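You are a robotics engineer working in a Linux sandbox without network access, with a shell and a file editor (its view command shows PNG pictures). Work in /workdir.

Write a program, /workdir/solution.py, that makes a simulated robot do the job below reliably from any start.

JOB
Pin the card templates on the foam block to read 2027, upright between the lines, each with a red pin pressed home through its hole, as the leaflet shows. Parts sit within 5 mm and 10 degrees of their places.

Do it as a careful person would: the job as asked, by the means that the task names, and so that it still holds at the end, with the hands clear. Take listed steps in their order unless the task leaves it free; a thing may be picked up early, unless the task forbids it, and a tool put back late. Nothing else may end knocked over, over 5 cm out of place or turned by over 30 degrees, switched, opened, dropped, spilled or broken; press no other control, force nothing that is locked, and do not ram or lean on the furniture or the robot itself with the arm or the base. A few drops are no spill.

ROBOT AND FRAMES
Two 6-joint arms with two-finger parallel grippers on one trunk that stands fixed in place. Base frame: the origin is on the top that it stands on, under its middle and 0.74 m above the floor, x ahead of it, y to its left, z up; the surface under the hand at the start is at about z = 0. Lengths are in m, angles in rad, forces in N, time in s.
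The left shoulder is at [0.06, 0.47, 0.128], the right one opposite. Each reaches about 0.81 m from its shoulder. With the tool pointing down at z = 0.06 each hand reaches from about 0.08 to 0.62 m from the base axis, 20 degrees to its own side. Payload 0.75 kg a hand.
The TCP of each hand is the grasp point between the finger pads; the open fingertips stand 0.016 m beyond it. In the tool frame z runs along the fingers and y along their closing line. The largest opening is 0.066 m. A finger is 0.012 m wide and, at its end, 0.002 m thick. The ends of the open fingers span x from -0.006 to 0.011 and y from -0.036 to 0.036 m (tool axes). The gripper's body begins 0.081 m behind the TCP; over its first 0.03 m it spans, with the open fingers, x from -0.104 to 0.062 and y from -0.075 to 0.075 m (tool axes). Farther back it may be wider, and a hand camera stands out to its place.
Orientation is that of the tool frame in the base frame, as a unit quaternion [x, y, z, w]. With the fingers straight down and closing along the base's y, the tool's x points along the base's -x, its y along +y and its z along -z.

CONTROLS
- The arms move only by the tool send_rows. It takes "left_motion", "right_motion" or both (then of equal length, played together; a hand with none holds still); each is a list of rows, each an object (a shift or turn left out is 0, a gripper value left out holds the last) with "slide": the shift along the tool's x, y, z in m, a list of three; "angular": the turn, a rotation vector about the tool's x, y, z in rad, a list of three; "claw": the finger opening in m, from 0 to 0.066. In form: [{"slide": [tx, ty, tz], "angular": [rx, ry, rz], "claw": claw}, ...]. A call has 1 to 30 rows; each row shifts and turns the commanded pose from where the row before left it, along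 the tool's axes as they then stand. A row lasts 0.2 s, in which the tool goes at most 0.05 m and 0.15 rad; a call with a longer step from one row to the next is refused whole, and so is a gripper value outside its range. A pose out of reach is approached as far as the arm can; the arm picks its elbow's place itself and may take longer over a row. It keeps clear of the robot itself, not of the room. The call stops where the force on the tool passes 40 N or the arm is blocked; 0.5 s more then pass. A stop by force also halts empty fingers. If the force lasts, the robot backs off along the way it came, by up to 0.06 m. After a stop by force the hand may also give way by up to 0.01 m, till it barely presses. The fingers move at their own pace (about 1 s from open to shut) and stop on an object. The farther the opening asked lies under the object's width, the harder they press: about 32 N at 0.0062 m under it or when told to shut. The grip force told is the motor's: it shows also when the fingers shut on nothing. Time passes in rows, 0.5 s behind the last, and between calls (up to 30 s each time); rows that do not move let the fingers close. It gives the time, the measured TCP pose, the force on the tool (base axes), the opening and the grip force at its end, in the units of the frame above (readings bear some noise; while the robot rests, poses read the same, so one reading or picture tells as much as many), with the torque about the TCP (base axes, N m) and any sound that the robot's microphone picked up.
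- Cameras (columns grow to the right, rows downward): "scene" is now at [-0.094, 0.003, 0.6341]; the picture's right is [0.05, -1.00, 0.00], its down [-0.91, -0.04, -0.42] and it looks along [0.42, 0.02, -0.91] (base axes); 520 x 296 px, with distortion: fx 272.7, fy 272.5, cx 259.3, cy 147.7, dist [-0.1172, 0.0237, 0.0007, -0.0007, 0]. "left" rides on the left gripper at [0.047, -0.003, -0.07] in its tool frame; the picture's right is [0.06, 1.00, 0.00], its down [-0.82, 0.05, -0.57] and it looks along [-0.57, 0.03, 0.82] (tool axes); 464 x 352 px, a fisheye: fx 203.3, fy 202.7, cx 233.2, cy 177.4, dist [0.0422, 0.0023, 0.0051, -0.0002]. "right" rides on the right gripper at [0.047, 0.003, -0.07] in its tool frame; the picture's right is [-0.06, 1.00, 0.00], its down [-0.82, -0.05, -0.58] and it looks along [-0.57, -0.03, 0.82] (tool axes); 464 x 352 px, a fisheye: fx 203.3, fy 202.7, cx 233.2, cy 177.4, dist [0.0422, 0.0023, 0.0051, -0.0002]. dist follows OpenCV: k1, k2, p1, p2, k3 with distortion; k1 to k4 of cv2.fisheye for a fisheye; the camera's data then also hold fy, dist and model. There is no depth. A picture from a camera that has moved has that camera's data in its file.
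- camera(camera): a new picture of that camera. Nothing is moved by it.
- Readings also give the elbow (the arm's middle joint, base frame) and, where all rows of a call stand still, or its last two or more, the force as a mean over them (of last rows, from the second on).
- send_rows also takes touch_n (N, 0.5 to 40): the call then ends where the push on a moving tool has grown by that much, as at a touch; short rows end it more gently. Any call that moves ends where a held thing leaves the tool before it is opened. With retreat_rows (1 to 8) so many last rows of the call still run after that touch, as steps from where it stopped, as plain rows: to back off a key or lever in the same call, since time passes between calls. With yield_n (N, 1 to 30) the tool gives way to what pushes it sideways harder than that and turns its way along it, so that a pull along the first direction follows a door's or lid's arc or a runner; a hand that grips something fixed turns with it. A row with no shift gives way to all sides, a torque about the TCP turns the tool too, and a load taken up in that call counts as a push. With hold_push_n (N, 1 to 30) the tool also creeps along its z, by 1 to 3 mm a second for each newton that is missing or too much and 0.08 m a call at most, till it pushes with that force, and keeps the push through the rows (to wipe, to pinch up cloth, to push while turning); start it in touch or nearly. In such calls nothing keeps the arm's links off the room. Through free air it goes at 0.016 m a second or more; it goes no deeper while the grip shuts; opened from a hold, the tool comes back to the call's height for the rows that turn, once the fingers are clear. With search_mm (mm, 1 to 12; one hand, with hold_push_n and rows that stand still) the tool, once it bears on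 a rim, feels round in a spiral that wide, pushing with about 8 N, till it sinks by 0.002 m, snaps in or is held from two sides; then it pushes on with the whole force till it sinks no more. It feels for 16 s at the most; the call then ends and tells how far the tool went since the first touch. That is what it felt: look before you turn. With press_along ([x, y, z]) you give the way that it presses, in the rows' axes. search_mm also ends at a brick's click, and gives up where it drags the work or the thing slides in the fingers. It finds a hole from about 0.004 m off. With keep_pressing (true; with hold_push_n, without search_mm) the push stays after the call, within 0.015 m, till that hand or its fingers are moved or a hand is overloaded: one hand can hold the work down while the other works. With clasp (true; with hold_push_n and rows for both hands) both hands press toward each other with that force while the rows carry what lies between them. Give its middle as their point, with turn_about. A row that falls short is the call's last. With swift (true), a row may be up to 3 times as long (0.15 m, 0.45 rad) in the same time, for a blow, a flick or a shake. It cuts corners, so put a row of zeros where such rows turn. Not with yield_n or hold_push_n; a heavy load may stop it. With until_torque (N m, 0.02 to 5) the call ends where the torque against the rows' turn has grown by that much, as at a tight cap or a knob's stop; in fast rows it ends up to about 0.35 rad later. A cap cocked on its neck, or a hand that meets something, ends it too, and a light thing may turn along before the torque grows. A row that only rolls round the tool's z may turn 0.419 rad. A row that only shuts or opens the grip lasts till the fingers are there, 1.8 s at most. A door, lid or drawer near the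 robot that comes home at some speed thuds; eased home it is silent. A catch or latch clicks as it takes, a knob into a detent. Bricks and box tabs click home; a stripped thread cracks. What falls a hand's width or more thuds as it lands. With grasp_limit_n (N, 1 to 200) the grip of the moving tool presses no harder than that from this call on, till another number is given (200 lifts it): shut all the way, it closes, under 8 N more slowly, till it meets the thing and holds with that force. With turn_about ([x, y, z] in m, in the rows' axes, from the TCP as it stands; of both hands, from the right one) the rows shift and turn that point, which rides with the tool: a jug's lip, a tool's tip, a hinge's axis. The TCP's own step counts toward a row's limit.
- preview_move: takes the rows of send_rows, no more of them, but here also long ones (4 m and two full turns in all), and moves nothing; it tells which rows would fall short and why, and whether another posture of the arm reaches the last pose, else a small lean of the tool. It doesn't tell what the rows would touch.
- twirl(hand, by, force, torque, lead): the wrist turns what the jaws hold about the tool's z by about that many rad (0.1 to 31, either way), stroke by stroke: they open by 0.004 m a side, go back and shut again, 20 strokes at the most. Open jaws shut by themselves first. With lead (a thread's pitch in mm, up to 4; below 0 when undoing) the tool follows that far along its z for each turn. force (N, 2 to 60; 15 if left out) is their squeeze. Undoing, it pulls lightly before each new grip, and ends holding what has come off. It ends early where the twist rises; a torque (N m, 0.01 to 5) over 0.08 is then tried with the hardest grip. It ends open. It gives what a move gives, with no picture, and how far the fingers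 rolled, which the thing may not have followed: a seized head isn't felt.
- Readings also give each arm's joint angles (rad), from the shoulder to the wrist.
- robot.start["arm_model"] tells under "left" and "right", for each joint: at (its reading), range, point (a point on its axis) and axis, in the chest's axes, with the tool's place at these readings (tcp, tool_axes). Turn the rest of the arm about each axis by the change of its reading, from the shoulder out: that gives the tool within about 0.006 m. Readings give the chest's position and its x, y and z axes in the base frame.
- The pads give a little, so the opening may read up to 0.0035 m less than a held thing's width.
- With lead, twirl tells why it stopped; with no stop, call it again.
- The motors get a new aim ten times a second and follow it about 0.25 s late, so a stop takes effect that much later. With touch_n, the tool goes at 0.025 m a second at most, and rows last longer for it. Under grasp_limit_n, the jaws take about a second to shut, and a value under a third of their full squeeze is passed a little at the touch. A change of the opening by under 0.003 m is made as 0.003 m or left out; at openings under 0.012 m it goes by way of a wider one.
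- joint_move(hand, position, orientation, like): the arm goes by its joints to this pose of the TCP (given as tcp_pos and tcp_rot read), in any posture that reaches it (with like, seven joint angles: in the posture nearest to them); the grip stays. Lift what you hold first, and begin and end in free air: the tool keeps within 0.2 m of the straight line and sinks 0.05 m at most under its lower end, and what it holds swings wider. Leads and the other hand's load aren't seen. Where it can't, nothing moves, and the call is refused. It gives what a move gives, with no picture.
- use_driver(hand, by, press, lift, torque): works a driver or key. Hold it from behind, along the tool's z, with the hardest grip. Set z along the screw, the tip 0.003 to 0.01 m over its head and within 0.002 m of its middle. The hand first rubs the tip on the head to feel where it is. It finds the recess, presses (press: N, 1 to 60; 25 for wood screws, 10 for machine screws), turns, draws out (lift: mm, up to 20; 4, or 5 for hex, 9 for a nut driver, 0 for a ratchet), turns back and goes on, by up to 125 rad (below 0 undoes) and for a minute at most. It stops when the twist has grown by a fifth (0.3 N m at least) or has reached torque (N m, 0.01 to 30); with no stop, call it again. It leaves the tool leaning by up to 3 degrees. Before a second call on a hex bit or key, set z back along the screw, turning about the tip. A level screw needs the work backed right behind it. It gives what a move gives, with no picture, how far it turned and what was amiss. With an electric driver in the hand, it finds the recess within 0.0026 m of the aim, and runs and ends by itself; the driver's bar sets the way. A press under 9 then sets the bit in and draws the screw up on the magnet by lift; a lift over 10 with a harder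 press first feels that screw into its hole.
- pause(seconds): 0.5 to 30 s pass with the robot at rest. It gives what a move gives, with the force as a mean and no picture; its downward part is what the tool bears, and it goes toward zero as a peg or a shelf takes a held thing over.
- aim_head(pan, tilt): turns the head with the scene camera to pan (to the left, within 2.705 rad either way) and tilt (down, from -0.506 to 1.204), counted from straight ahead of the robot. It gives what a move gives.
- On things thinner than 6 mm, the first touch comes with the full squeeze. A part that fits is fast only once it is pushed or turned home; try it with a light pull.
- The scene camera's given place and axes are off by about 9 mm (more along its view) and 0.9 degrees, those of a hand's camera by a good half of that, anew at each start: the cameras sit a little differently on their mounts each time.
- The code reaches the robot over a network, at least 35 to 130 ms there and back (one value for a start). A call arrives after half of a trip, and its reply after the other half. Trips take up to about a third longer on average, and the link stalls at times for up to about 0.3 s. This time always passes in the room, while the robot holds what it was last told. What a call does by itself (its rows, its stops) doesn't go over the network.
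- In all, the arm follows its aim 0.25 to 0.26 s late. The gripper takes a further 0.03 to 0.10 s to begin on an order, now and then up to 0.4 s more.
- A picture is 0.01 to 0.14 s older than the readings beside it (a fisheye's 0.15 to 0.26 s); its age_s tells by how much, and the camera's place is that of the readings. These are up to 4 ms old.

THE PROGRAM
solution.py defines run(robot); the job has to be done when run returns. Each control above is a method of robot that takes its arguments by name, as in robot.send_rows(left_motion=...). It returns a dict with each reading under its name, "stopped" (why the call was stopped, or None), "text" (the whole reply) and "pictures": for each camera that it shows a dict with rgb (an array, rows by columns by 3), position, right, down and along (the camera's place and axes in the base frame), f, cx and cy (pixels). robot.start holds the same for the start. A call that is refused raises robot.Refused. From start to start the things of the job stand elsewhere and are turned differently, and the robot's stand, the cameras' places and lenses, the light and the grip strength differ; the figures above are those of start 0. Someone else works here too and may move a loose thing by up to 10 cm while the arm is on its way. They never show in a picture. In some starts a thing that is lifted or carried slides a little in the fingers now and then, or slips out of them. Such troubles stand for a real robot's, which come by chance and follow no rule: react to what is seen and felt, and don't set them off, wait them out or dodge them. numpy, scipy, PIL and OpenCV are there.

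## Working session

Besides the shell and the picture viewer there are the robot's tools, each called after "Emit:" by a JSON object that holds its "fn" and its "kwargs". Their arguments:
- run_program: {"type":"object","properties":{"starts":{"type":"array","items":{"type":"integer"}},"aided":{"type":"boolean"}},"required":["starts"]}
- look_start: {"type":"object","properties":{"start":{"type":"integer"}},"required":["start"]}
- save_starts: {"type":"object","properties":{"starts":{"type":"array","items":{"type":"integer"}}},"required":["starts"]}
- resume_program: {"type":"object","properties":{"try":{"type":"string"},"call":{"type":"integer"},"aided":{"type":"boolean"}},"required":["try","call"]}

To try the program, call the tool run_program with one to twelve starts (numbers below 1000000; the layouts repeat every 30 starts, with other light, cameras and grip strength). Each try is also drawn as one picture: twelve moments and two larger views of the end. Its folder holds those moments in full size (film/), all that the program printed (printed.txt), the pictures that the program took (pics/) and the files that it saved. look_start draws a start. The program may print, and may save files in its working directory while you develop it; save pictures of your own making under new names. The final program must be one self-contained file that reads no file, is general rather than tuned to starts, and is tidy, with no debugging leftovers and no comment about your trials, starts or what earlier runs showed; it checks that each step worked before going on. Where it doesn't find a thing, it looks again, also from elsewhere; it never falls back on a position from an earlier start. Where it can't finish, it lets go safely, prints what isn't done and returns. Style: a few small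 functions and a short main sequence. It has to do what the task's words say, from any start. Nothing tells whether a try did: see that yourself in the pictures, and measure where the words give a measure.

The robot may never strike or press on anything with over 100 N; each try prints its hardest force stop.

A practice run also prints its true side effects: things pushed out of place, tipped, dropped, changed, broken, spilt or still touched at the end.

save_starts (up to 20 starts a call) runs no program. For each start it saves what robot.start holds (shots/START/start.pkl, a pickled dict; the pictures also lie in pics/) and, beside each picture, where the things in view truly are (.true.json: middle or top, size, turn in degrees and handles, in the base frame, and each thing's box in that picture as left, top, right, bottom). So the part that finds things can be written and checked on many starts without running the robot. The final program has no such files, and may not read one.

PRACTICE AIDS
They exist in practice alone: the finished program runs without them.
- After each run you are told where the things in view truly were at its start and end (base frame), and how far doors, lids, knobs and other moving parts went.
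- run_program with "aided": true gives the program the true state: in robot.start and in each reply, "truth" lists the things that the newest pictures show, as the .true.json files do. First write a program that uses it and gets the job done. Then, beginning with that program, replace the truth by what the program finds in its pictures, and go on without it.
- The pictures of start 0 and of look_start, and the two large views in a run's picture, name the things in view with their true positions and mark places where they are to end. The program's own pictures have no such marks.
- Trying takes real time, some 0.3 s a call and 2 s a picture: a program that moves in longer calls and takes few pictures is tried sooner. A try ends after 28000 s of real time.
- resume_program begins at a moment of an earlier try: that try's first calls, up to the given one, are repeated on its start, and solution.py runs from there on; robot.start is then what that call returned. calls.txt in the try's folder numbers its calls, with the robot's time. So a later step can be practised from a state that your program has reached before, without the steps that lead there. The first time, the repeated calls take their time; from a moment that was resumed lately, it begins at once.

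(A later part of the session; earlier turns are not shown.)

```bash
cd /workdir && sed -n 1,480p solution.py
```

```text
"""Pin the card digits 2027 on the ruled foam block.

The left hand lays each card over its hole, the right hand presses a pin
through it. Things are measured by fitting their outlines to the pictures; the
same fits tell how far each arm truly is from its readings.

Lengths are in mm. A pose is a 4x4 matrix; a twist is a turn (rad) and a shift.
"""
from contextlib import suppress
from itertools import islice, product

import cv2
import numpy as np
from scipy.linalg import block_diag
from scipy.ndimage import grey_closing, map_coordinates
from scipy.spatial.transform import Rotation

DEG = np.pi / 180
UP = np.array([0.0, 0.0, 1.0])


class Trouble(Exception):
    """A step that did not work."""


# ---------------------------------------------------------------- poses

def frame(position=(0, 0, 0), turn=(0, 0, 0)):
    pose = np.eye(4)
    pose[:3, :3] = cv2.Rodrigues(np.array(turn, float))[0]
    pose[:3, 3] = position
    return pose


def yawed(position, yaw):
    return frame(position, UP * yaw)


def placed(pose, points):
    return np.asarray(points, float) @ pose[:3, :3].T + pose[:3, 3]


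def inverse(pose):
    return np.linalg.inv(pose)


def shifted(pose, shift):
    return frame(shift) @ pose


def raised(pose, height):
    return shifted(pose, UP * height)


def twisted(pose, twist):
    """The pose turned about its own origin and shifted, both in base axes."""
    return frame(pose[:3, 3] + twist[3:], twist[:3]) @ frame(-pose[:3, 3]) @ pose


def twist_between(start, end):
    turn = Rotation.from_matrix(end[:3, :3] @ start[:3, :3].T).as_rotvec()
    return np.r_[turn, end[:3, 3] - start[:3, 3]]


def yaw_of(pose):
    return np.arctan2(pose[1, 0], pose[0, 0])


def tilt_of(pose):
    return np.arccos(np.clip(pose[2, 2], -1, 1))


def distance(one, other):
    """How far apart two points are, seen from above."""
    return np.hypot(*(one[:2] - other[:2]))


def unit(vectors):
    return vectors / (np.linalg.norm(vectors, axis=-1, keepdims=True) + 1e-12)


def spread(tilt, yaw, side, height):
    """The covariance of a pose that is unsure by so many degrees and mm."""
    return np.diag([tilt * DEG, tilt * DEG, yaw * DEG, side, side, height]) ** 2


def rotated(options, turns):
    return [*options[turns % len(options):], *options[:turns % len(options)]]


def lattice(half, step):
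    """The points of a grid round the origin, the nearest first."""
    axes = [np.arange(-h, h + 0.01, s) for h, s in zip(half, step)]
    points = np.stack(np.meshgrid(*axes), -1).reshape(-1, len(axes))
    return points[np.argsort(np.linalg.norm(points, axis=1), kind="stable")]


# ---------------------------------------------------------------- the kit

BOARD_Z, REST_Z, RAIL_Z, FOAM_Z = 11.0, 18.0, 28.0, 53.0
RESTS = list(product((114, 10), (182, 258)))
BOXES = [(62, 0, 135, 300, BOARD_Z), (0, 0, 52, 147, RAIL_Z), (0, 0, 42, 132, FOAM_Z),
         (22, -228, 13, 54, RAIL_Z), (320, 0, 100, 240, 100), *[(x, y, 23, 10, REST_Z) for x, y in RESTS]]
HOLES = np.array([[-6, 94.5, 0], [22, 31.5, 0], [-6, -31.5, 0], [0, -99.5, 0]])
SLOTS = np.array([[0, 94.5, 0], [0, 31.5, 0], [0, -31.5, 0], [0, -94.5, 0]])


def line_points(start, end, count):
    """Points along a straight edge, each with the edge's direction."""
    start, end = np.array(start, float), np.array(end, float)
    points = start + np.linspace(0.08, 0.92, count)[:, None] * (end - start)
    return np.c_[points, np.tile(unit(end - start), (count, 1))]


def ring_points(centre, radius, count):
    angle = np.arange(count) * 2 * np.pi / count
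    out = np.c_[np.cos(angle), np.sin(angle), 0 * angle]
    return np.c_[centre + radius * out, np.cross(UP, out)]


def outward(edges, eye):
    """Points and normals of edges that run anticlockwise round a thing, as seen from the eye."""
    return edges[:, :3], unit(np.cross(edges[:, :3] - eye, edges[:, 3:]))


class Shape:
    """A thing with an outline; colour() gives an image in which it is brighter than its ground.

    It is sought in cells of GRAIN mm; dark things narrower than CLUTTER cells may lie on it.
    """
    GRAIN, CLUTTER, RADIUS, HIDDEN_BY, LEANS = 1.0, 1, 40, ["fingers"], [(20, 27, 34), (10, 0)]

    def dark_lines(self, eye, reach):
        return np.zeros((0, 3)), np.zeros((0, 3))

    @staticmethod
    def merit(contrast, inside):
        """How much an edge looks like one of this thing."""
        return contrast


class Foam(Shape):
    """The block with the rings round some holes, from the middle of its top: x up the digits, y to the left."""
    HALF, TOP, RADIUS, GRAIN, CLUTTER = np.array([42.0, 132.0]), 0.0, 160, 3.0, 7
    HIDDEN_BY, name = ["fingers", "load"], "block"

    def __init__(self, holes=()):
        x, y = self.HALF
        corners = [(x, -y, 0), (x, y, 0), (-x, y, 0), (-x, -y, 0), (x, -y, 0)]
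        rim = [line_points(a, b, count) for a, b, count in zip(corners, corners[1:], (60, 30, 60, 30))]
        self.edges = np.vstack(rim + [ring_points(hole, 4.6, 24) * [1, 1, 1, -1, -1, -1] for hole in holes])
        self.lines = np.vstack([line_points((x, -145, 0), (x, 145, 0), 70) for x in (-30, 30)])

    def beyond(self, points):
        return (np.abs(points) - self.HALF).max(1)

    @staticmethod
    def colour(rgb):
        return rgb.min(axis=2)

    @staticmethod
    def merit(contrast, inside):
        return np.minimum(contrast, 40) * inside ** 4

    def outline(self, eye):
        return outward(self.edges, eye)

    def dark_lines(self, eye, reach):
        return outward(self.lines, eye) if reach <= NARROW else super().dark_lines(eye, reach)


class Card(Shape):
    """A digit, from the middle of its underside: a round-ended stroke along a path.

    A grip is a point, the heading along which the fingers stand, and the width between them.
    """
    TOP, STROKE, SQUEEZE, GRIP_HEIGHT = 2.0, 7.0, 10, -2.3

    def __init__(self, name, path, hole, grips):
        self.name, self.path, self.hole, self.grips = name, np.array(path, float), np.array(hole), grips
        grid = np.stack(np.meshgrid(np.arange(-32, 32), np.arange(-26, 26)), -1).reshape(-1, 2) + 0.01
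        away = self.from_path(grid)
        near = np.abs(np.linalg.norm(away, axis=1) - self.STROKE) < 0.4
        normals = unit(away[near])
        points = grid[near] - away[near] + self.STROKE * normals
        free = self.beyond(points + 2 * normals) > 1.7
        self.points, self.normals = (np.c_[a[free], np.zeros(free.sum())] for a in (points, normals))
        self.body = np.pad(grid[self.beyond(grid) < -2.5], ((0, 0), (0, 1)))

    def from_path(self, points):
        """The vector to each point from the nearest point of the stroke's middle line."""
        start, step = self.path[:-1], np.diff(self.path, axis=0)
        away = points[:, None] - start
        away -= np.clip((away * step).sum(2) / (step * step).sum(1), 0, 1)[..., None] * step
        return away[np.arange(len(points)), np.linalg.norm(away, axis=2).argmin(1)]

    def beyond(self, points):
        return np.linalg.norm(self.from_path(points), axis=1) - self.STROKE

    @staticmethod
    def colour(rgb):
        return rgb[..., 0] - rgb[..., 2]

    def outline(self, eye):
        wall_shows = ((eye - self.points) * self.normals).sum(1) > 0
        points = self.points + np.where(wall_shows, 0.65, 1.0)[:, None] * self.TOP * UP
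        return outward(np.c_[points, np.cross(UP, self.normals)], eye)


class Back(Card):
    """A digit that lies face down. It is best taken by the end of a stroke, the hand leaning far over that end."""
    LEANS = [(34, 27, 20)]

    def __init__(self, card, grips):
        super().__init__(f"overturned {card.name}", card.path * [1, -1], card.hole * [1, -1, 1], grips)


class Pin(Shape):
    """A push pin's head up to some height, from the pin's point, z toward the head."""
    PROFILE = np.array([[15.0, 6.2], [18.0, 6.2], [19.0, 4.9], [29.3, 4.9], [29.4, 6.5], [31.6, 6.5]])
    MIDDLE, SQUEEZE, HIDDEN_BY, name, points = 23.3, 200, [], "pin", np.zeros((1, 3))

    def __init__(self, height=np.inf):
        self.height = height

    def covers(self, eye, points):
        """Whether the sight lines through these points meet the head."""
        rays = points[:, None] + unit(points - eye)[:, None] * np.arange(-24, 24.1, 0.3)[:, None]
        radius = np.interp(rays[..., 2], *self.PROFILE.T, left=-1, right=-1)
        return (np.hypot(rays[..., 0], rays[..., 1]) < radius).any(1)

    @staticmethod
    def flanks(eye, radius, low, high):
        swing = np.arccos(min(radius / (np.hypot(*eye[:2]) + 1e-9), 1))
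        feet = [placed(yawed(0, np.arctan2(eye[1], eye[0]) + turn), [radius, 0, 0]) for turn in (swing, -swing)]
        return np.vstack([line_points(foot + UP * a, foot + UP * b, int(high - low))
                          for foot, (a, b) in zip(feet, [(low, high), (high, low)])])

    @staticmethod
    def colour(rgb):
        return rgb[..., 0] - 1.5 * rgb[..., 1]

    def outline(self, eye):
        edges = [ring_points(UP * height, radius, 40) for height, radius in self.PROFILE[[0, 1, 4, 5]]]
        edges += [self.flanks(eye, radius, low, high)
                  for (low, radius), (high, _) in self.PROFILE.reshape(3, 2, 2)]
        points, normals = outward(np.vstack(edges), eye)
        ahead, behind = (self.covers(eye, points + step * normals) for step in (0.35, -0.35))
        normals[ahead] *= -1
        keep = (ahead != behind) & ~self.covers(eye, points + 1.2 * normals) & (points[:, 2] <= self.height)
        return points[keep], normals[keep]


class Needle(Pin):
    """The part of a pin's needle that shows past the head."""

    @staticmethod
    def colour(rgb):
        return -rgb[..., 0]

    def outline(self, eye):
        edges = np.vstack([self.flanks(eye, 0.95, low, low + 10.5) for low in (3, 3.5)])
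        return outward(edges[~self.covers(eye, edges[:, :3] + UP)], eye)


class LyingPin(Pin):
    """A pin on its side, from the ground under the middle of its head, x toward its point."""
    AXIS = frame((Pin.MIDDLE, 0, 6.35), (0, -90 * DEG, 0))
    GRIP_HEIGHT, grips, points = 1.0, [((0, 0), 0, 12)], np.array([[8.0, 0, 0], [-8, 0, 0]])

    def outline(self, eye):
        points, normals = super().outline(placed(inverse(self.AXIS), eye))
        return placed(self.AXIS, points), normals @ self.AXIS[:3, :3].T


class Fingers(Shape):
    """The fingers in the tool frame, as the hand's camera sees them."""
    BORDER = np.array([[32, 90, -75], [25, 35, -44], [18, 20, -27], [12.2, 7.7, 0.4], [8.84, 0.53, 16.8],
                       [-0.87, 0, 15.6], [-7.6, 1.74, -4.25], [-22, 3, -48], [-30, 4, -100], [-30, 90, -120]])
    HIDDEN_BY, name = [], "pair of fingertips"

    def __init__(self, opening):
        self.borders = [(self.BORDER + [0, opening / 2, 0]) * [1, side, 1] for side in (1, -1)]
        self.edges = np.vstack([line_points(a, b, count) for c in (self.borders[0][3:7], self.borders[1][6:2:-1])
                                for a, b, count in zip(c, c[1:], (14, 8, 14))])

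    @staticmethod
    def colour(rgb):
        return -np.minimum(rgb.max(axis=2), 150)

    def outline(self, eye):
        return outward(self.edges, eye)


ROUND = np.linspace(0, 2 * np.pi, 41)
TWO = Card("2", [(13, 15), (19.4, 10.7), (21.8, 7.1), (22.6, -0.4), (20.8, -9.4), (17.5, -13.6),
                 (12.5, -15), (7.1, -13.4), (-22, 16), (-22, -16)], (-6, 0, 0),
           [((12.7, 0), 0, 44), ((0, 0), 90, 58.6), ((-1, -5.2), -45, 14), ((22.4, 1.5), 90, 14), ((-22, -14), 90, 14)])
NOUGHT = Card("0", np.c_[22 * np.cos(ROUND), 15.4 * np.sin(ROUND)], (22, 0, 0),
              [((0, 0), 0, 44.8), ((0, 0), 90, 58), ((12.6, 12.6), -26, 14), ((12.6, -12.6), 26, 14),
               ((-22, 0), 90, 14), ((-12.6, 12.6), 26, 14), ((-12.6, -12.6), -26, 14)])
SEVEN = Card("7", [(22, 16), (22, -16), (-22, 6)], (0, -5, 0),
             [((22, 0), 0, 46), ((22, 11), 90, 14), ((-4, -3), -26.6, 14), ((-15, 2.5), -26.6, 14)])
DIGITS = [TWO, NOUGHT, TWO, SEVEN]
FACES = {TWO: [TWO, Back(TWO, [((-22, 14), 90, 14), ((22.4, -1.5), 90, 14), ((-1, 5.2), 45, 14)])],
         SEVEN: [SEVEN, Back(SEVEN, [((22, -11), -90, 14), ((-15, -2.5), 206.6, 14)])], NOUGHT: [NOUGHT]}
FOAM, PIN, FLANGE, NEEDLE, LYING_PIN = Foam(), Pin(), Pin(18), Needle(), LyingPin()


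# ---------------------------------------------------------------- pictures

FINE, COARSE, NARROW = (4, 2.5, 1.5, 1.5), (9, 6, 4, 2.5, 2, 1.5), 4
KNOWN = spread(0.001, 0.001, 0.01, 0.01)


def sample(image, pixels):
    return map_coordinates(image, [pixels[..., 1], pixels[..., 0]], order=1, cval=np.nan)


def picture_pose(picture):
    axes = np.array([picture["right"], picture["down"], picture["along"]], float).T
    return frame(1000 * np.array(picture["position"]), Rotation.from_matrix(axes).as_rotvec())


def shifts(half, step):
    """Level twists on a grid, from which to start a fit."""
    return np.pad(lattice(half, (step, step)), ((0, 0), (3, 1)))


def find_edges(shape, image, pixels, across, is_line, reach):
    """How far outward of each pixel the edge or dark line lies, whether one should show, and whether it does.

    The thin lines need not show: a bright light washes them out. A wide search ignores them.
    """
    steps = np.arange(-reach - 2.5, reach + 2.6, 0.5)
    cut = sample(image, pixels[:, None] + steps[:, None] * unit(across)[:, None])
    if reach > NARROW:
        cut = np.where(np.isnan(cut), np.nan, grey_closing(np.nan_to_num(cut), (1, 9)))
    edge = (cut[:, 1:-7] + cut[:, 2:-6] + cut[:, 3:-5] - cut[:, 5:-3] - cut[:, 6:-2] - cut[:, 7:-1]) / 3
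    sides = cut[:, :-8], cut[:, 8:]
    line = (sides[0] + sides[1]) / 2 - cut[:, 4:-4]
    steps, response = steps[4:-4], np.where(is_line[:, None], line, edge)
    rows, merit = np.arange(len(pixels)), shape.merit(response, sides[0])
    peak = (response >= np.roll(response, 1, 1)) & (response >= np.roll(response, -1, 1))
    best = np.nan_to_num(merit * (0.01 + peak) * (1 - 0.3 * (steps / reach) ** 2))[:, 1:-1].argmax(1) + 1
    a, b, c = (response[rows, best + i] for i in (-1, 0, 1))
    offset = steps[best] + 0.5 * np.clip((c - a) / np.maximum(2 * (2 * b - a - c), 1e-6), -1, 1)
    seen, merit = np.isfinite(offset), merit[rows, best]
    strong = np.percentile(merit[seen & ~is_line], 85) if (seen & ~is_line).any() else 0
    even = np.abs(sides[0] - sides[1])[rows, best] < 0.8 * b
    found = seen & np.where(is_line, even & (b > 8), (merit > 0.3 * strong) & (b > 12))
    return np.nan_to_num(offset), np.where(is_line, found, seen), found


class Head:
    """The scene camera: its given pose, and what is known of the error in that."""

    def __init__(self, picture):
        self.given = picture_pose(picture)
        self.error, self.cov = np.zeros(6), spread(1, 1, 9, 15)

    def camera(self, error):
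        return twisted(self.given, error), np.eye(6)


class View:
    """A picture, with the head or arm that carries its camera."""

    def __init__(self, picture, owner):
        self.lens, self.owner, self.rgb, self.masks = picture, owner, picture["rgb"].astype("float32"), {}

    @property
    def camera(self):
        return self.owner.camera(self.owner.error)[0]

    def hide_fingers(self, borders, camera):
        """Leave out what lies within these borders or outside the lens's circle."""
        mask = np.ones(self.rgb.shape[:2], "uint8")
        cv2.circle(mask, (int(self.lens["cx"]), int(self.lens["cy"])), mask.shape[1] // 2 - 5, 0, -1)
        for border in borders:
            points = np.linspace(border, np.roll(border, -1, 0), 8, axis=1).reshape(-1, 3)
            cv2.fillPoly(mask, [self.pixels(points, camera).round().astype("int32")], 1)
        self.masks["fingers"] = cv2.dilate(mask, np.ones((3, 3)))

    def hide_load(self, points, camera):
        self.masks["load"] = np.zeros(self.rgb.shape[:2], "uint8")
        for pixel in self.pixels(points, camera).round().astype(int).tolist():
            cv2.circle(self.masks["load"], pixel, 7, 1, -1)

    def image(self, shape):
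        return np.where(sum(self.masks.get(name, 0) for name in shape.HIDDEN_BY), np.nan, shape.colour(self.rgb))

    def pixels(self, points, camera=None):
        x, y, z = np.moveaxis(placed(inverse(self.camera if camera is None else camera), points), -1, 0)
        k, radius = self.lens["dist"], np.hypot(x, y) + 1e-9
        if self.lens["model"] == "fisheye":
            angle = np.arctan2(radius, z)
            scale = angle * np.polyval([*k[::-1], 1], np.minimum(angle ** 2, 2)) / radius
            u, v = x * scale, y * scale
        else:
            x, y = x / z, y / z
            r2 = np.minimum(x * x + y * y, 2)
            scale = np.polyval([k[4], k[1], k[0], 1], r2)
            u = x * scale + 2 * k[2] * x * y + k[3] * (r2 + 2 * x * x)
            v = y * scale + 2 * k[3] * x * y + k[2] * (r2 + 2 * y * y)
        return np.stack([self.lens["f"] * u + self.lens["cx"], self.lens["fy"] * v + self.lens["cy"]], -1)

    def from_above(self, image, centre, half, step=1.0):
        """The image redrawn on the level plane through centre, with each cell's place."""
        x, y = np.meshgrid(*(np.arange(-h, h + 0.1, step) for h in half), indexing="ij")
        places = centre + np.stack([x, y, 0 * x], -1)
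        return np.nan_to_num(sample(image, self.pixels(places))), places

    def behind(self, points, height):
        """The places at this height that show where the points do."""
        rays = points - self.camera[:3, 3]
        return points + rays * (height - points[..., 2:]) / rays[..., 2:]

    def trace(self, shape, pose, camera, reach):
        """The shape as it would show: points, normals, which are lines, pixels, pixels per mm outward."""
        eye = placed(inverse(pose), camera[:3, 3])
        edges, lines = shape.outline(eye), shape.dark_lines(eye, reach)
        points, normals = (np.vstack(part) for part in zip(edges, lines))
        points, normals = placed(pose, points), normals @ pose[:3, :3].T
        pixels = self.pixels(points, camera)
        across = 10 * (self.pixels(points + 0.1 * normals, camera) - pixels)
        return points, normals, np.arange(len(points)) >= len(edges[0]), pixels, across

    def settle(self, shape, guess, prior, change, reaches, held):
        """Draw an outline onto the edges near it; change holds the twist, the camera's error and the blur."""
        image = self.image(shape)
        for reach in reaches:
            pose = twisted(guess, change[:6])
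            camera, basis = self.owner.camera(self.owner.error + change[6:-1])
            points, normals, is_line, pixels, across = self.trace(shape, pose, camera, reach)
            offset, seen, found = find_edges(shape, image, pixels, across, is_line, reach)
            by_pose, by_camera = (np.c_[np.cross(points - origin[:3, 3], normals), normals]
                                  * np.linalg.norm(across, axis=1)[:, None] for origin in (pose, camera))
            slope = np.c_[by_pose, -by_camera @ basis * (not held), ~is_line]
            wanted = offset + slope[:, :-1] @ change[:-1]
            for scale in np.linspace(0.6, 0.2, 5) * reach:
                weight = found / (1 + ((wanted - slope @ change) / scale) ** 2) / (0.35 * reach) ** 2
                information = prior + slope.T @ (slope * weight[:, None])
                change = np.linalg.solve(information, slope.T @ (weight * wanted))
        matched, surprise = (found & (np.abs(wanted - slope @ change) < 0.7)).sum(), change @ prior @ change
        match = matched / max(seen.sum(), len(seen) / 5, 12) * (surprise < 60)
        return matched - surprise / 2, match, change, information

    def fit(self, shape, guess, doubt, reaches=FINE, starts=np.zeros((1, 6)), least=0.5, held=False):
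        """Fit a shape's outline and return its pose, or None if too little of it is there.

        The camera's error is refined in the same go, unless the thing moves with the camera.
        """
        owner = self.owner
        prior = np.linalg.inv(block_diag(doubt, owner.cov, [[0.2 ** 2]]))
        tries = [self.settle(shape, guess, prior, np.pad(start, (0, len(prior) - 6)), reaches, held)
                 for start in starts]
        _, self.match, change, information = max(tries, key=lambda result: result[0])
        if self.match < least:
            return None
        cov = np.linalg.inv(information)
        self.doubt, owner.cov, owner.error = cov[:6, :6], cov[6:-1, 6:-1], owner.error + change[6:-1]
        return twisted(guess, change[:6])

    def expect(self, shape, *where, **options):
        """Fit a shape that has to be there."""
        pose = self.fit(shape, *where, **options)
        if pose is None:
            raise Trouble(f"the {shape.name} is not seen where it should be")
        return pose

    def slide(self, shape, guess, moves):
        """The guess, moved to where the shape's outline has the most contrast."""
        image = self.image(shape)
        points, _, _, _, across = self.trace(shape, guess, self.camera, np.inf)
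        pixels, step = self.pixels(points + moves[:, None]), 2.5 * unit(across)
        contrast = np.nan_to_num(sample(image, pixels - step) - sample(image, pixels + step))
        return shifted(guess, moves[np.clip(contrast, -50, 50).mean(1).argmax()])
```

```bash
cd /workdir && sed -n 480,950p solution.py
```

```text
# ---------------------------------------------------------------- the arms

JOINTS = [0, 1, 3, 4, 5, 6]
DEAD_BAND = np.array([4.5, 10, 4.5, 0, 0, 0]) / 1000
STIFFNESS = np.array([100, 230, 190, 90, 90, 15]) * 1000.0
WAIST_LIMIT = 76.5 * DEG
JOINT_ERROR = np.array([1.2, 1.5, 1.5, 2.5, 2.5, 2.5]) * DEG
FINGERTIP = np.array([8.8, 0, 16.5])
TRAVEL_Z = 100.0


def tool_at(tip, heading, lean):
    """The tool with its fingertips at tip, its camera toward heading and leaning that way (degrees)."""
    turn = frame(turn=(0, lean * DEG, 0)) @ frame(turn=(np.pi, 0, 0))
    return yawed(tip, heading * DEG) @ turn @ frame(-FINGERTIP)


def tip_of(tool):
    return placed(tool, FINGERTIP)


def tips_of(tool, opening):
    return placed(tool, FINGERTIP + [[0, opening / 2, 0], [0, -opening / 2, 0]])


def rows_between(start, end):
    """The fewest rows that lead from one pose to the other."""
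    step = twist_between(np.eye(4), inverse(start) @ end)
    count = int(max(np.linalg.norm(step[:3]) / 0.145, np.linalg.norm(step[3:]) / 48)) + 1
    turn, shift = step[:3] / count, step[3:] / count / 1000
    return [{"slide": placed(frame(turn=-i * turn), shift).tolist(), "angular": turn.tolist()}
            for i in range(count)]


class Arm:
    """One arm: its kinematics, its friction, the error in its readings, and what it holds."""

    def __init__(self, robot, side):
        self.robot, self.side, self.reply = robot, side, robot.start
        self.sign = 1 if side == "left" else -1
        model, chest = robot.start["arm_model"][side], np.array(robot.start["chest position"])
        self.zero, self.limits = np.array(model["at"])[JOINTS], np.array(model["range"])[JOINTS]
        self.pivots = 1000 * (np.array(model["point"])[JOINTS] + chest)
        self.axes = unit(np.array(model["axis"])[JOINTS])
        self.tool = frame(1000 * (model["tcp"] + chest),
                          Rotation.from_matrix(np.transpose(model["tool_axes"])).as_rotvec())
        self.joints = self.aim = self.read_joints()
        self.heading = np.zeros(6)
        self.mount = inverse(self.read_pose()) @ picture_pose(robot.start["pictures"][side])
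        self.load, self.held, self.width = None, None, 0
        self.calibrated = self.snapped = False
        self.forget()

    def forget(self):
        self.error, self.cov = np.zeros(9), np.diag(np.r_[JOINT_ERROR, 15, 15, 4] ** 2)
        self.looked_from = self.joints

    def read(self, name):
        return np.array(self.reply[f"{self.side}_{name}"])

    def read_pose(self):
        return frame(1000 * self.read("tcp_pos"), Rotation.from_quat(self.read("tcp_rot")).as_rotvec())

    def read_joints(self):
        """The joint angles, refined by the pose reading unless the arm is stretched too straight for that."""
        angles = self.read("joint angles")[JOINTS]
        with suppress(Trouble):
            return self.solve(self.read_pose(), angles)
        return angles

    @property
    def opening(self):
        return 1000 * float(self.read("opening"))

    def forward(self, joints, end=np.eye(4)):
        """The pose of something fixed to the tool, and its twist for each joint's turn."""
        chain, axes, pivots = np.eye(4), [], []
        for axis, pivot, angle in zip(self.axes, self.pivots, joints - self.zero):
            axes.append(chain[:3, :3] @ axis)
            pivots.append(placed(chain, pivot))
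            chain = chain @ frame(pivot, axis * angle) @ frame(-pivot)
        pose = chain @ self.tool @ end
        return pose, np.c_[axes, np.cross(axes, pose[:3, 3] - pivots)].T

    def solve(self, goal, joints):
        scale = np.r_[200, 200, 200, 1, 1, 1]
        for _ in range(40):
            pose, slope = self.forward(joints)
            miss, slope = twist_between(pose, goal) * scale, slope * scale[:, None]
            if np.abs(miss).max() < 0.005:
                return joints
            step = np.linalg.solve(slope.T @ slope + np.eye(6), slope.T @ miss)
            joints = joints + step / max(1, 2 * np.abs(step).max())
        raise Trouble(f"the {self.side} hand cannot reach there")

    def joints_for(self, goal):
        """The readings at which the tool truly has this pose, with the elbow up."""
        wrist = placed(goal, [0, 0, -200]) - self.pivots[1]
        waist = np.arctan2(-self.sign * wrist[1], wrist[0])
        roll = waist + self.sign * np.arctan2(-goal[0, 1], goal[1, 1])
        seed = np.array([waist, 0.3, 1.1, 0, 1.7, (roll + np.pi) % (2 * np.pi) - np.pi])
        return self.solve(shifted(goal, -self.error[6:]), seed) - self.error[:6]

    def room(self, goal):
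        """How many mm the wrist is then from the limits of its reach; below 0 if beyond them."""
        try:
            joints = self.joints_for(goal)
        except Trouble:
            return -100
        wrist = placed(self.forward(joints)[0], [0, 0, -200]) - self.pivots[1]
        stops = np.minimum(joints - self.limits[:, 0], self.limits[:, 1] - joints).min()
        return min(600 - np.linalg.norm(wrist), (WAIST_LIMIT - joints[0]) * np.hypot(*wrist[:2]), 200 * stops)

    def camera(self, error):
        pose, slope = self.forward(self.joints + error[:6], self.mount)
        return shifted(pose, error[6:]), np.c_[slope, np.eye(6)[:, 3:]]

    def pose_at(self, joints):
        return shifted(self.forward(joints + self.error[:6])[0], self.error[6:])

    @property
    def pose(self):
        return self.pose_at(self.joints)

    def look(self):
        moved = np.abs(self.joints - self.looked_from)
        drift = 0.002 + 0.02 * np.minimum(moved + 0.3 * moved.max(), 0.8)
        self.cov, self.looked_from = self.cov + np.diag(np.r_[drift, 0, 0, 0] ** 2), self.joints
        view = View(self.robot.camera(camera=self.side)["pictures"][self.side], self)
        view.hide_fingers(Fingers(self.opening).borders, self.mount)
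        if isinstance(self.load, Card):
            view.hide_load(placed(self.held, self.load.points), self.mount)
        return view

    def calibrate(self, views):
        """Learn where the camera truly sits on the hand, from the fingertips against the brightest ground."""
        view, shape = views[-1], Fingers(self.opening)
        view.rgb = np.max([other.rgb for other in views], 0)
        guess = view.slide(shape, self.pose, lattice((24, 24, 28), (1.2, 1.2, 2)) @ view.camera[:3, :3].T)
        seen = view.expect(shape, guess, spread(0.3, 0.3, 5, 5), (3, 2, 1.5, 1.5), held=True)
        self.mount, self.calibrated = inverse(seen) @ self.pose @ self.mount, True

    def send(self, aims, claw=None, **options):
        """Play the rows that lead through these joint aims."""
        poses = [self.forward(aim)[0] for aim in [self.aim, *aims]]
        rows = [row for start, end in zip(poses, poses[1:]) for row in rows_between(start, end)]
        if claw is not None:
            rows[0]["claw"] = claw / 1000
        for first in range(0, len(rows), 30):
            self.reply = self.robot.send_rows(**{f"{self.side}_motion": rows[first:first + 30]}, **options)
            self.snapped |= "snap" in self.reply["text"]
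            if self.reply["stopped"]:
                break
        self.joints, self.aim = self.read_joints(), aims[-1]
        if self.reply["stopped"] or "short by" in self.reply["text"]:
            self.aim, self.heading = self.joints, np.zeros(6)
            reason = self.reply["stopped"] or f"the {self.side} hand fell short of its aim"
            if self.load and "left the tool" in reason:
                self.release()
            raise Trouble(reason)

    def drive(self, way, speed, claw=None, still=2, bend=lambda joints: joints):
        """Turn the joints by this much, first taking up the friction of those that turn back."""
        span = twist_between(self.forward(self.joints)[0], self.forward(self.joints + way)[0])
        count = int(max(np.linalg.norm(span[3:]), 320 * np.linalg.norm(way)) / speed) + 1
        heading = np.where(np.abs(way) > 0.002, np.sign(way), self.heading)
        lead, self.heading = self.aim - self.joints + (heading - self.heading) * DEAD_BAND, heading
        aims = [bend(self.joints + way * (i + 1) / count) + lead for i in range(count)]
        self.send(aims + aims[-1:] * still, claw)

    def move(self, goal, speed=10, claw=None):
        self.drive(self.joints_for(goal) - self.joints, speed, claw)

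    def slide(self, shift, speed, still=2):
        goal = shifted(self.forward(self.joints)[0], shift)
        self.drive(self.solve(goal, self.joints) - self.joints, speed, still=still)

    def aloft(self, joints):
        """These joints, with the shoulder raised so far that the fingertips pass over everything."""
        lack = max(TRAVEL_Z - tip_of(self.pose_at(joints))[2], 0)
        return joints + np.eye(6)[1] * lack / self.forward(joints, frame(FINGERTIP))[1][5, 1]

    def travel(self, goal, claw=None):
        """Rise, and go above the goal without dipping on the way."""
        lack = TRAVEL_Z - tip_of(self.pose)[2]
        if lack > 8:
            self.slide(UP * min(lack, 40), 20, still=0)
        if lack > 48:
            self.drive(self.aloft(self.joints) - self.joints, 30, still=0)
        end = self.joints_for(raised(goal, np.clip(TRAVEL_Z - tip_of(goal)[2], 0, 40)))
        self.drive(self.aloft(end) - self.joints, 35, claw, bend=self.aloft)

    def slope(self):
        """A way up along which no big joint has to turn back on coming down, nor the fingers move sideways."""
        outward = unit((placed(self.pose, [0, 0, -200]) - self.pivots[1]) * [1, 1, 0])
        ways = [UP + 0.15 * (outward + side * np.cross(UP, outward)) for side in (1, -1)]
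        return min(ways, key=lambda way: abs(way @ self.pose[:3, 1]))

    def descend(self, point, target, heights):
        """Bring a point of the tool down toward the target by stages, correcting at each."""
        for height in heights:
            self.slide(target + height * self.slope() - placed(self.pose, point), 3, still=1)
            if (placed(self.pose, point) - target)[2] > height + 4.5 and self.read("ft_force")[2] > 12:
                raise Trouble(f"something is in the {self.side} hand's way")

    def press(self, force, line, sag):
        """Push straight down with this force, on the upright line through a pose of the readings."""
        depth = self.forward(self.joints)[0][2, 3] - line[2, 3]
        joints = self.solve(shifted(line, UP * depth), self.joints)
        aim = joints + sag - force * self.forward(joints)[1][5] / STIFFNESS
        self.send([self.aim + (aim - self.aim) * part for part in (0.25, 0.5, 0.75, 1, 1)])

    def grip(self, shape, pose, width):
        self.load, self.held, self.width, self.snapped = shape, inverse(self.pose) @ pose, width, False
        self.send([self.aim] * 2, 0, grasp_limit_n=shape.SQUEEZE)
        self.check_grip()

    def check_grip(self):
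        if abs(self.opening - self.width) > 4:
            self.release()
            raise Trouble(f"the {self.side} hand has no proper hold")

    def release(self):
        """Open the fingers a little and rise clear."""
        self.load = None
        self.send([self.aim] * 2, min(max(self.width + 6, 22), 66), grasp_limit_n=200)
        self.slide(UP * 28, 6)

    def lowest(self):
        """The height of the lowest point of the load and the fingertips."""
        load = placed(self.pose @ self.held, self.load.points)
        return np.vstack([load, tips_of(self.pose, self.width)])[:, 2].min()



# ---------------------------------------------------------------- finding things

def likely_poses(view, shape, centre, half, yaws, least=0.55):
    """Where a flat shape may lie, level with centre and near it: (likeness, pose), best first."""
    step, radius = shape.GRAIN, shape.RADIUS // shape.GRAIN * shape.GRAIN
    image, places = view.from_above(view.image(shape), centre + UP * shape.TOP, np.add(half, radius), step)
    image, cells = grey_closing(image, shape.CLUTTER), int(radius / step)
    grid = np.stack(np.mgrid[-cells:cells + 1, -cells:cells + 1], -1) * step
    beyond = shape.beyond(grid.reshape(-1, 2)).reshape(grid.shape[:2]).astype("float32") / step
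    scores = []
    for yaw in yaws:
        turn = cv2.getRotationMatrix2D((cells, cells), yaw / DEG, 1)
        turned = cv2.warpAffine(beyond, turn, beyond.shape, borderValue=99)
        scores.append(cv2.matchTemplate(image, np.clip(0.5 - turned / 2, 0, 1), cv2.TM_CCOEFF_NORMED,
                                        mask=(turned < 6).astype("float32")))
    scores = np.nan_to_num(scores, posinf=0)
    best = scores.max(0)
    peaks = np.argwhere((best == cv2.dilate(best, np.ones((25, 25)))) & (best > least))
    found = [(best[i, j], yawed(places[i + cells, j + cells] - UP * shape.TOP, yaws[scores[:, i, j].argmax()]))
             for i, j in peaks]
    return sorted(found, key=lambda item: -item[0])


def red_spots(view, centre, half):
    """The places, level with centre, of red patches of about a pin's size."""
    image, places = view.from_above(view.rgb[..., 0] - 1.7 * view.rgb[..., 1], centre, half)
    count, labels, stats, _ = cv2.connectedComponentsWithStats((image > 20).astype("uint8"))
    return [places[labels == i].mean(0) for i in range(1, count) if 40 < stats[i, cv2.CC_STAT_AREA] < 900]


def find_foam(views):
    for view in views:
        for _, guess in likely_poses(view, FOAM, np.array([200, 0, FOAM_Z]), (150, 220), np.arange(-45, 46, 5) * DEG):
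            pose = view.fit(FOAM, guess, spread(0.01, 3, 10, 0.01), FINE, shifts((5, 5), 5), least=0.6)
            if pose is not None:
                return pose
    raise Trouble("the block is not in sight")


# ---------------------------------------------------------------- the bench

PINNED_Z = 72.0
SPARE_PLACES = [yawed((100, y, BOARD_Z - FOAM_Z), yaw * DEG)
                for yaw in (0, 45, -45, 90, -90, 120, -120, 180) for y in (0, 60, -60, 110)]
HOUSINGS = np.vstack([lattice((15, 24, 0), (10, 8, 1)) + (50, 0, -53),
                      lattice((80, 75, 0), (16, 15, 1)) + (-22, 0, -81)])


def hand_points(opening):
    """Points on the outside of the fingers, the camera and the gripper's body."""
    fingers = [np.linspace(border[1:7], border[2:8], 4).reshape(-1, 3) for border in Fingers(opening).borders]
    return np.vstack([*fingers, HOUSINGS])


def at_least(tool, height):
    return raised(tool, max(height - tip_of(tool)[2], 0))


class Bench:
    """The robot at its work: where the block is, what is in the way, and how far the job is."""

    def __init__(self, robot):
        self.robot, self.foam, self.pierced = robot, None, False
        self.pinned, self.setbacks, self.misses, self.emptied = 0, 0, [], []
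        self.left, self.right = self.arms = Arm(robot, "left"), Arm(robot, "right")

    @property
    def card(self):
        return DIGITS[self.pinned]

    @property
    def slot(self):
        return self.foam @ frame(SLOTS[self.pinned])

    @property
    def pinned_cards(self):
        return [(card, self.foam @ frame(slot)) for card, slot in zip(DIGITS, SLOTS[:self.pinned])]

    @property
    def hole(self):
        return placed(self.foam, HOLES[self.pinned])

    @property
    def spare_places(self):
        """Poses on the free part of the board, between the block and the leaflet."""
        return [self.foam @ place for place in SPARE_PLACES]

    @property
    def rest_places(self):
        """Poses for the next card on the rests that have been emptied, its top jutting out toward the right hand."""
        rests = [self.foam @ yawed((*rest, REST_Z - FOAM_Z), -90 * DEG) for rest in RESTS]
        return [rest @ frame((3.5, 0, 0) - self.card.body.mean(0)) for rest in rests
                if any(distance(rest[:3, 3], place) < 20 for place in self.emptied)]

    def ground(self, points, pins=False):
        """The height of the kit under each point."""
        boxes = np.array(BOXES + [(x, y, 8, 8, PINNED_Z) for x, y, _ in HOLES[:self.pinned * pins]])
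        away = placed(inverse(self.foam), points)[..., None, :2] - boxes[:, :2]
        return ((np.abs(away) < boxes[:, 2:4]).all(-1) * boxes[:, 4]).max(-1)

    def resting(self, view, point, height):
        """The place on the ground above which a point of that height shows like this one."""
        for level in (FOAM_Z, RAIL_Z, REST_Z, BOARD_Z, 0):
            place = view.behind(point, level + height) - UP * height
            if self.ground(place) >= level:
                return place

    def leeway(self, tool, *openings):
        """How far the fingertips are above the kit."""
        tips = np.vstack([tips_of(tool, opening) for opening in openings])
        return (tips[:, 2] - self.ground(tips)).min()

    def clearance(self, tool, opening):
        """By how much the hand clears the kit; only the fingertips may bear on it."""
        points = hand_points(opening)
        needed = np.clip((FINGERTIP[2] - points[:, 2]) / 3 - 5, -5, 4)
        points = placed(tool, points)
        return (points[:, 2] - self.ground(points, pins=True) - needed).min()

    def suited(self, ways):
        """The ways, (arm, tool pose, ...), that are clear and in easy reach; failing that, those that barely are."""
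        for room, slack in ((15, 0), (3, 4)):
            found = False
            for way in ways:
                arm, tools, opening = way[:3]
                if all(self.clearance(tool, opening) > -slack
                       and arm.room(tool) > room and arm.room(raised(tool, 40)) > room for tool in tools):
                    found = True
                    yield way
            if found:
                return

    def choose(self, ways, purpose):
        for way in self.suited(ways):
            return way
        raise Trouble(f"no hand can get to {purpose}")

    def missed(self, tool):
        """How often a grip like this one has just failed."""
        return sum(distance(tip_of(tool), tip_of(other)) < 8 and tool[:3, 1] @ other[:3, 1] > 0.95
                   for other in self.misses)

    def free_arms(self, point):
        """The empty hands, that on the point's side first."""
        return [arm for arm in self.arms[::1 if point[1] > -60 else -1] if arm.load is None]

    def send_in(self, arm, goal, claw=None):
        """Travel with one hand while the other keeps out of the way."""
        self.park(self.right if arm is self.left else self.left)
        arm.travel(goal, claw)

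    def needle_is_in(self, arm):
        point = placed(arm.pose, arm.held[:3, 3])
        return arm.load is PIN and point[2] < self.ground(point) - 2 and point[2] > RAIL_Z

    def park(self, arm):
        """Take the hand aside; it keeps only a pin that is ready to go in."""
        if arm.load and self.needle_is_in(arm):
            arm.release()
        if arm.load not in (None, PIN):
            rests = self.rest_places if arm.load is self.card else []
            self.set_down(arm, rotated(rests + self.spare_places, self.setbacks // 2))
        goal = tool_at((250, 340 * arm.sign, 170), 0, 0)
        if np.linalg.norm(tip_of(arm.pose) - tip_of(goal)) > 35:
            arm.travel(goal, None if arm.load else 66)

    def set_down(self, arm, places):
        """Lay the load down at the first of these poses that the hand gets to; a touch ends the way down."""
        ways = [(arm, [place @ inverse(arm.held)], arm.width, place[2, 3]) for place in places]
        _, (tool,), _, level = self.choose(ways, "a free place")
        arm.travel(tool)
        with suppress(Trouble):
            arm.move(raised(tool, 30))
            arm.descend(FINGERTIP, tip_of(arm.pose) + UP * (level - 1 - arm.lowest()), (8, 0))
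        arm.release()

    def scenes(self):
        """Pictures by the head camera with the hands aside, straight ahead first."""
        for pan, tilt in ((0, 1.05), (0.4, 1.15), (-0.4, 1.15)):
            for arm in self.arms:
                self.park(arm)
            self.robot.aim_head(pan=pan, tilt=tilt)
            picture = self.robot.camera(camera="scene")["pictures"]["scene"]
            yield View(picture, Head(picture))

    def views(self):
        """Pictures of the board for as long as more are asked for: by the head, then by the hands."""
        for view in self.scenes():
            view.fit(FOAM, self.foam, KNOWN, FINE, shifts((8, 8), 8))
            yield view
        for x, y in product((-10, 100), (200, 0, -200)):
            view = self.look_at(placed(self.foam, (x, y, 40)))
            if view is not None:
                yield view

    def sight(self, arm):
        """A picture by the hand, with the arm's error corrected by the block in it."""
        view = arm.look()
        view.expect(FOAM, self.foam, KNOWN, (14, *COARSE[:4]), shifts((10, 10), 10))
        lengthwise = np.outer(np.arange(-10, 11, 2), np.r_[0, 0, 0, self.foam[:3, 1]])
        view.fit(Foam(HOLES[self.pinned + 1:]), self.foam, KNOWN, COARSE[3:], lengthwise)
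        return view

    def look_at(self, point):
        """A close picture of a place, if a hand can get above it."""
        ways = [(arm, [at_least(tool_at(point + UP * 33, heading * arm.sign, lean), height)], 66)
                for height, arm, lean, heading in product((60, 85), self.free_arms(point), (20, 32), (20, 0, 50, 80))]
        for arm, (tool,), _ in self.suited(ways):
            self.send_in(arm, raised(tool, 12), 66)
            arm.move(raised(tool, 12), 15)
            return self.sight(arm) if self.ground(point) == FOAM_Z else arm.look()

    def calibrate(self, arm, posts):
        """Show the hand's camera its fingertips against the white block, from each of these poses."""
        views = [View(self.robot.start["pictures"][arm.side], arm)]
        for post in posts:
            self.send_in(arm, post)
            views.append(arm.look())
        arm.calibrate(views)

    def orient(self):
        """Find the block, and let each arm learn from it how far its readings are off."""
        self.foam = find_foam(self.scenes())
        for arm in (self.right, self.left):
            arm.forget()
            post = self.foam @ tool_at((50 - 15 * (self.setbacks % 3), 110 * arm.sign, 70), 20 * arm.sign, 10)
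            if arm.calibrated:
                self.send_in(arm, post)
            else:
                self.calibrate(arm, [self.foam @ tool_at((55, 80 * arm.sign, 50), 35 * arm.sign, 15), post])
            arm.look().expect(FOAM, self.foam, KNOWN, (14, *COARSE), shifts((45, 45), 15), least=0.75)


# ---------------------------------------------------------------- handling
```

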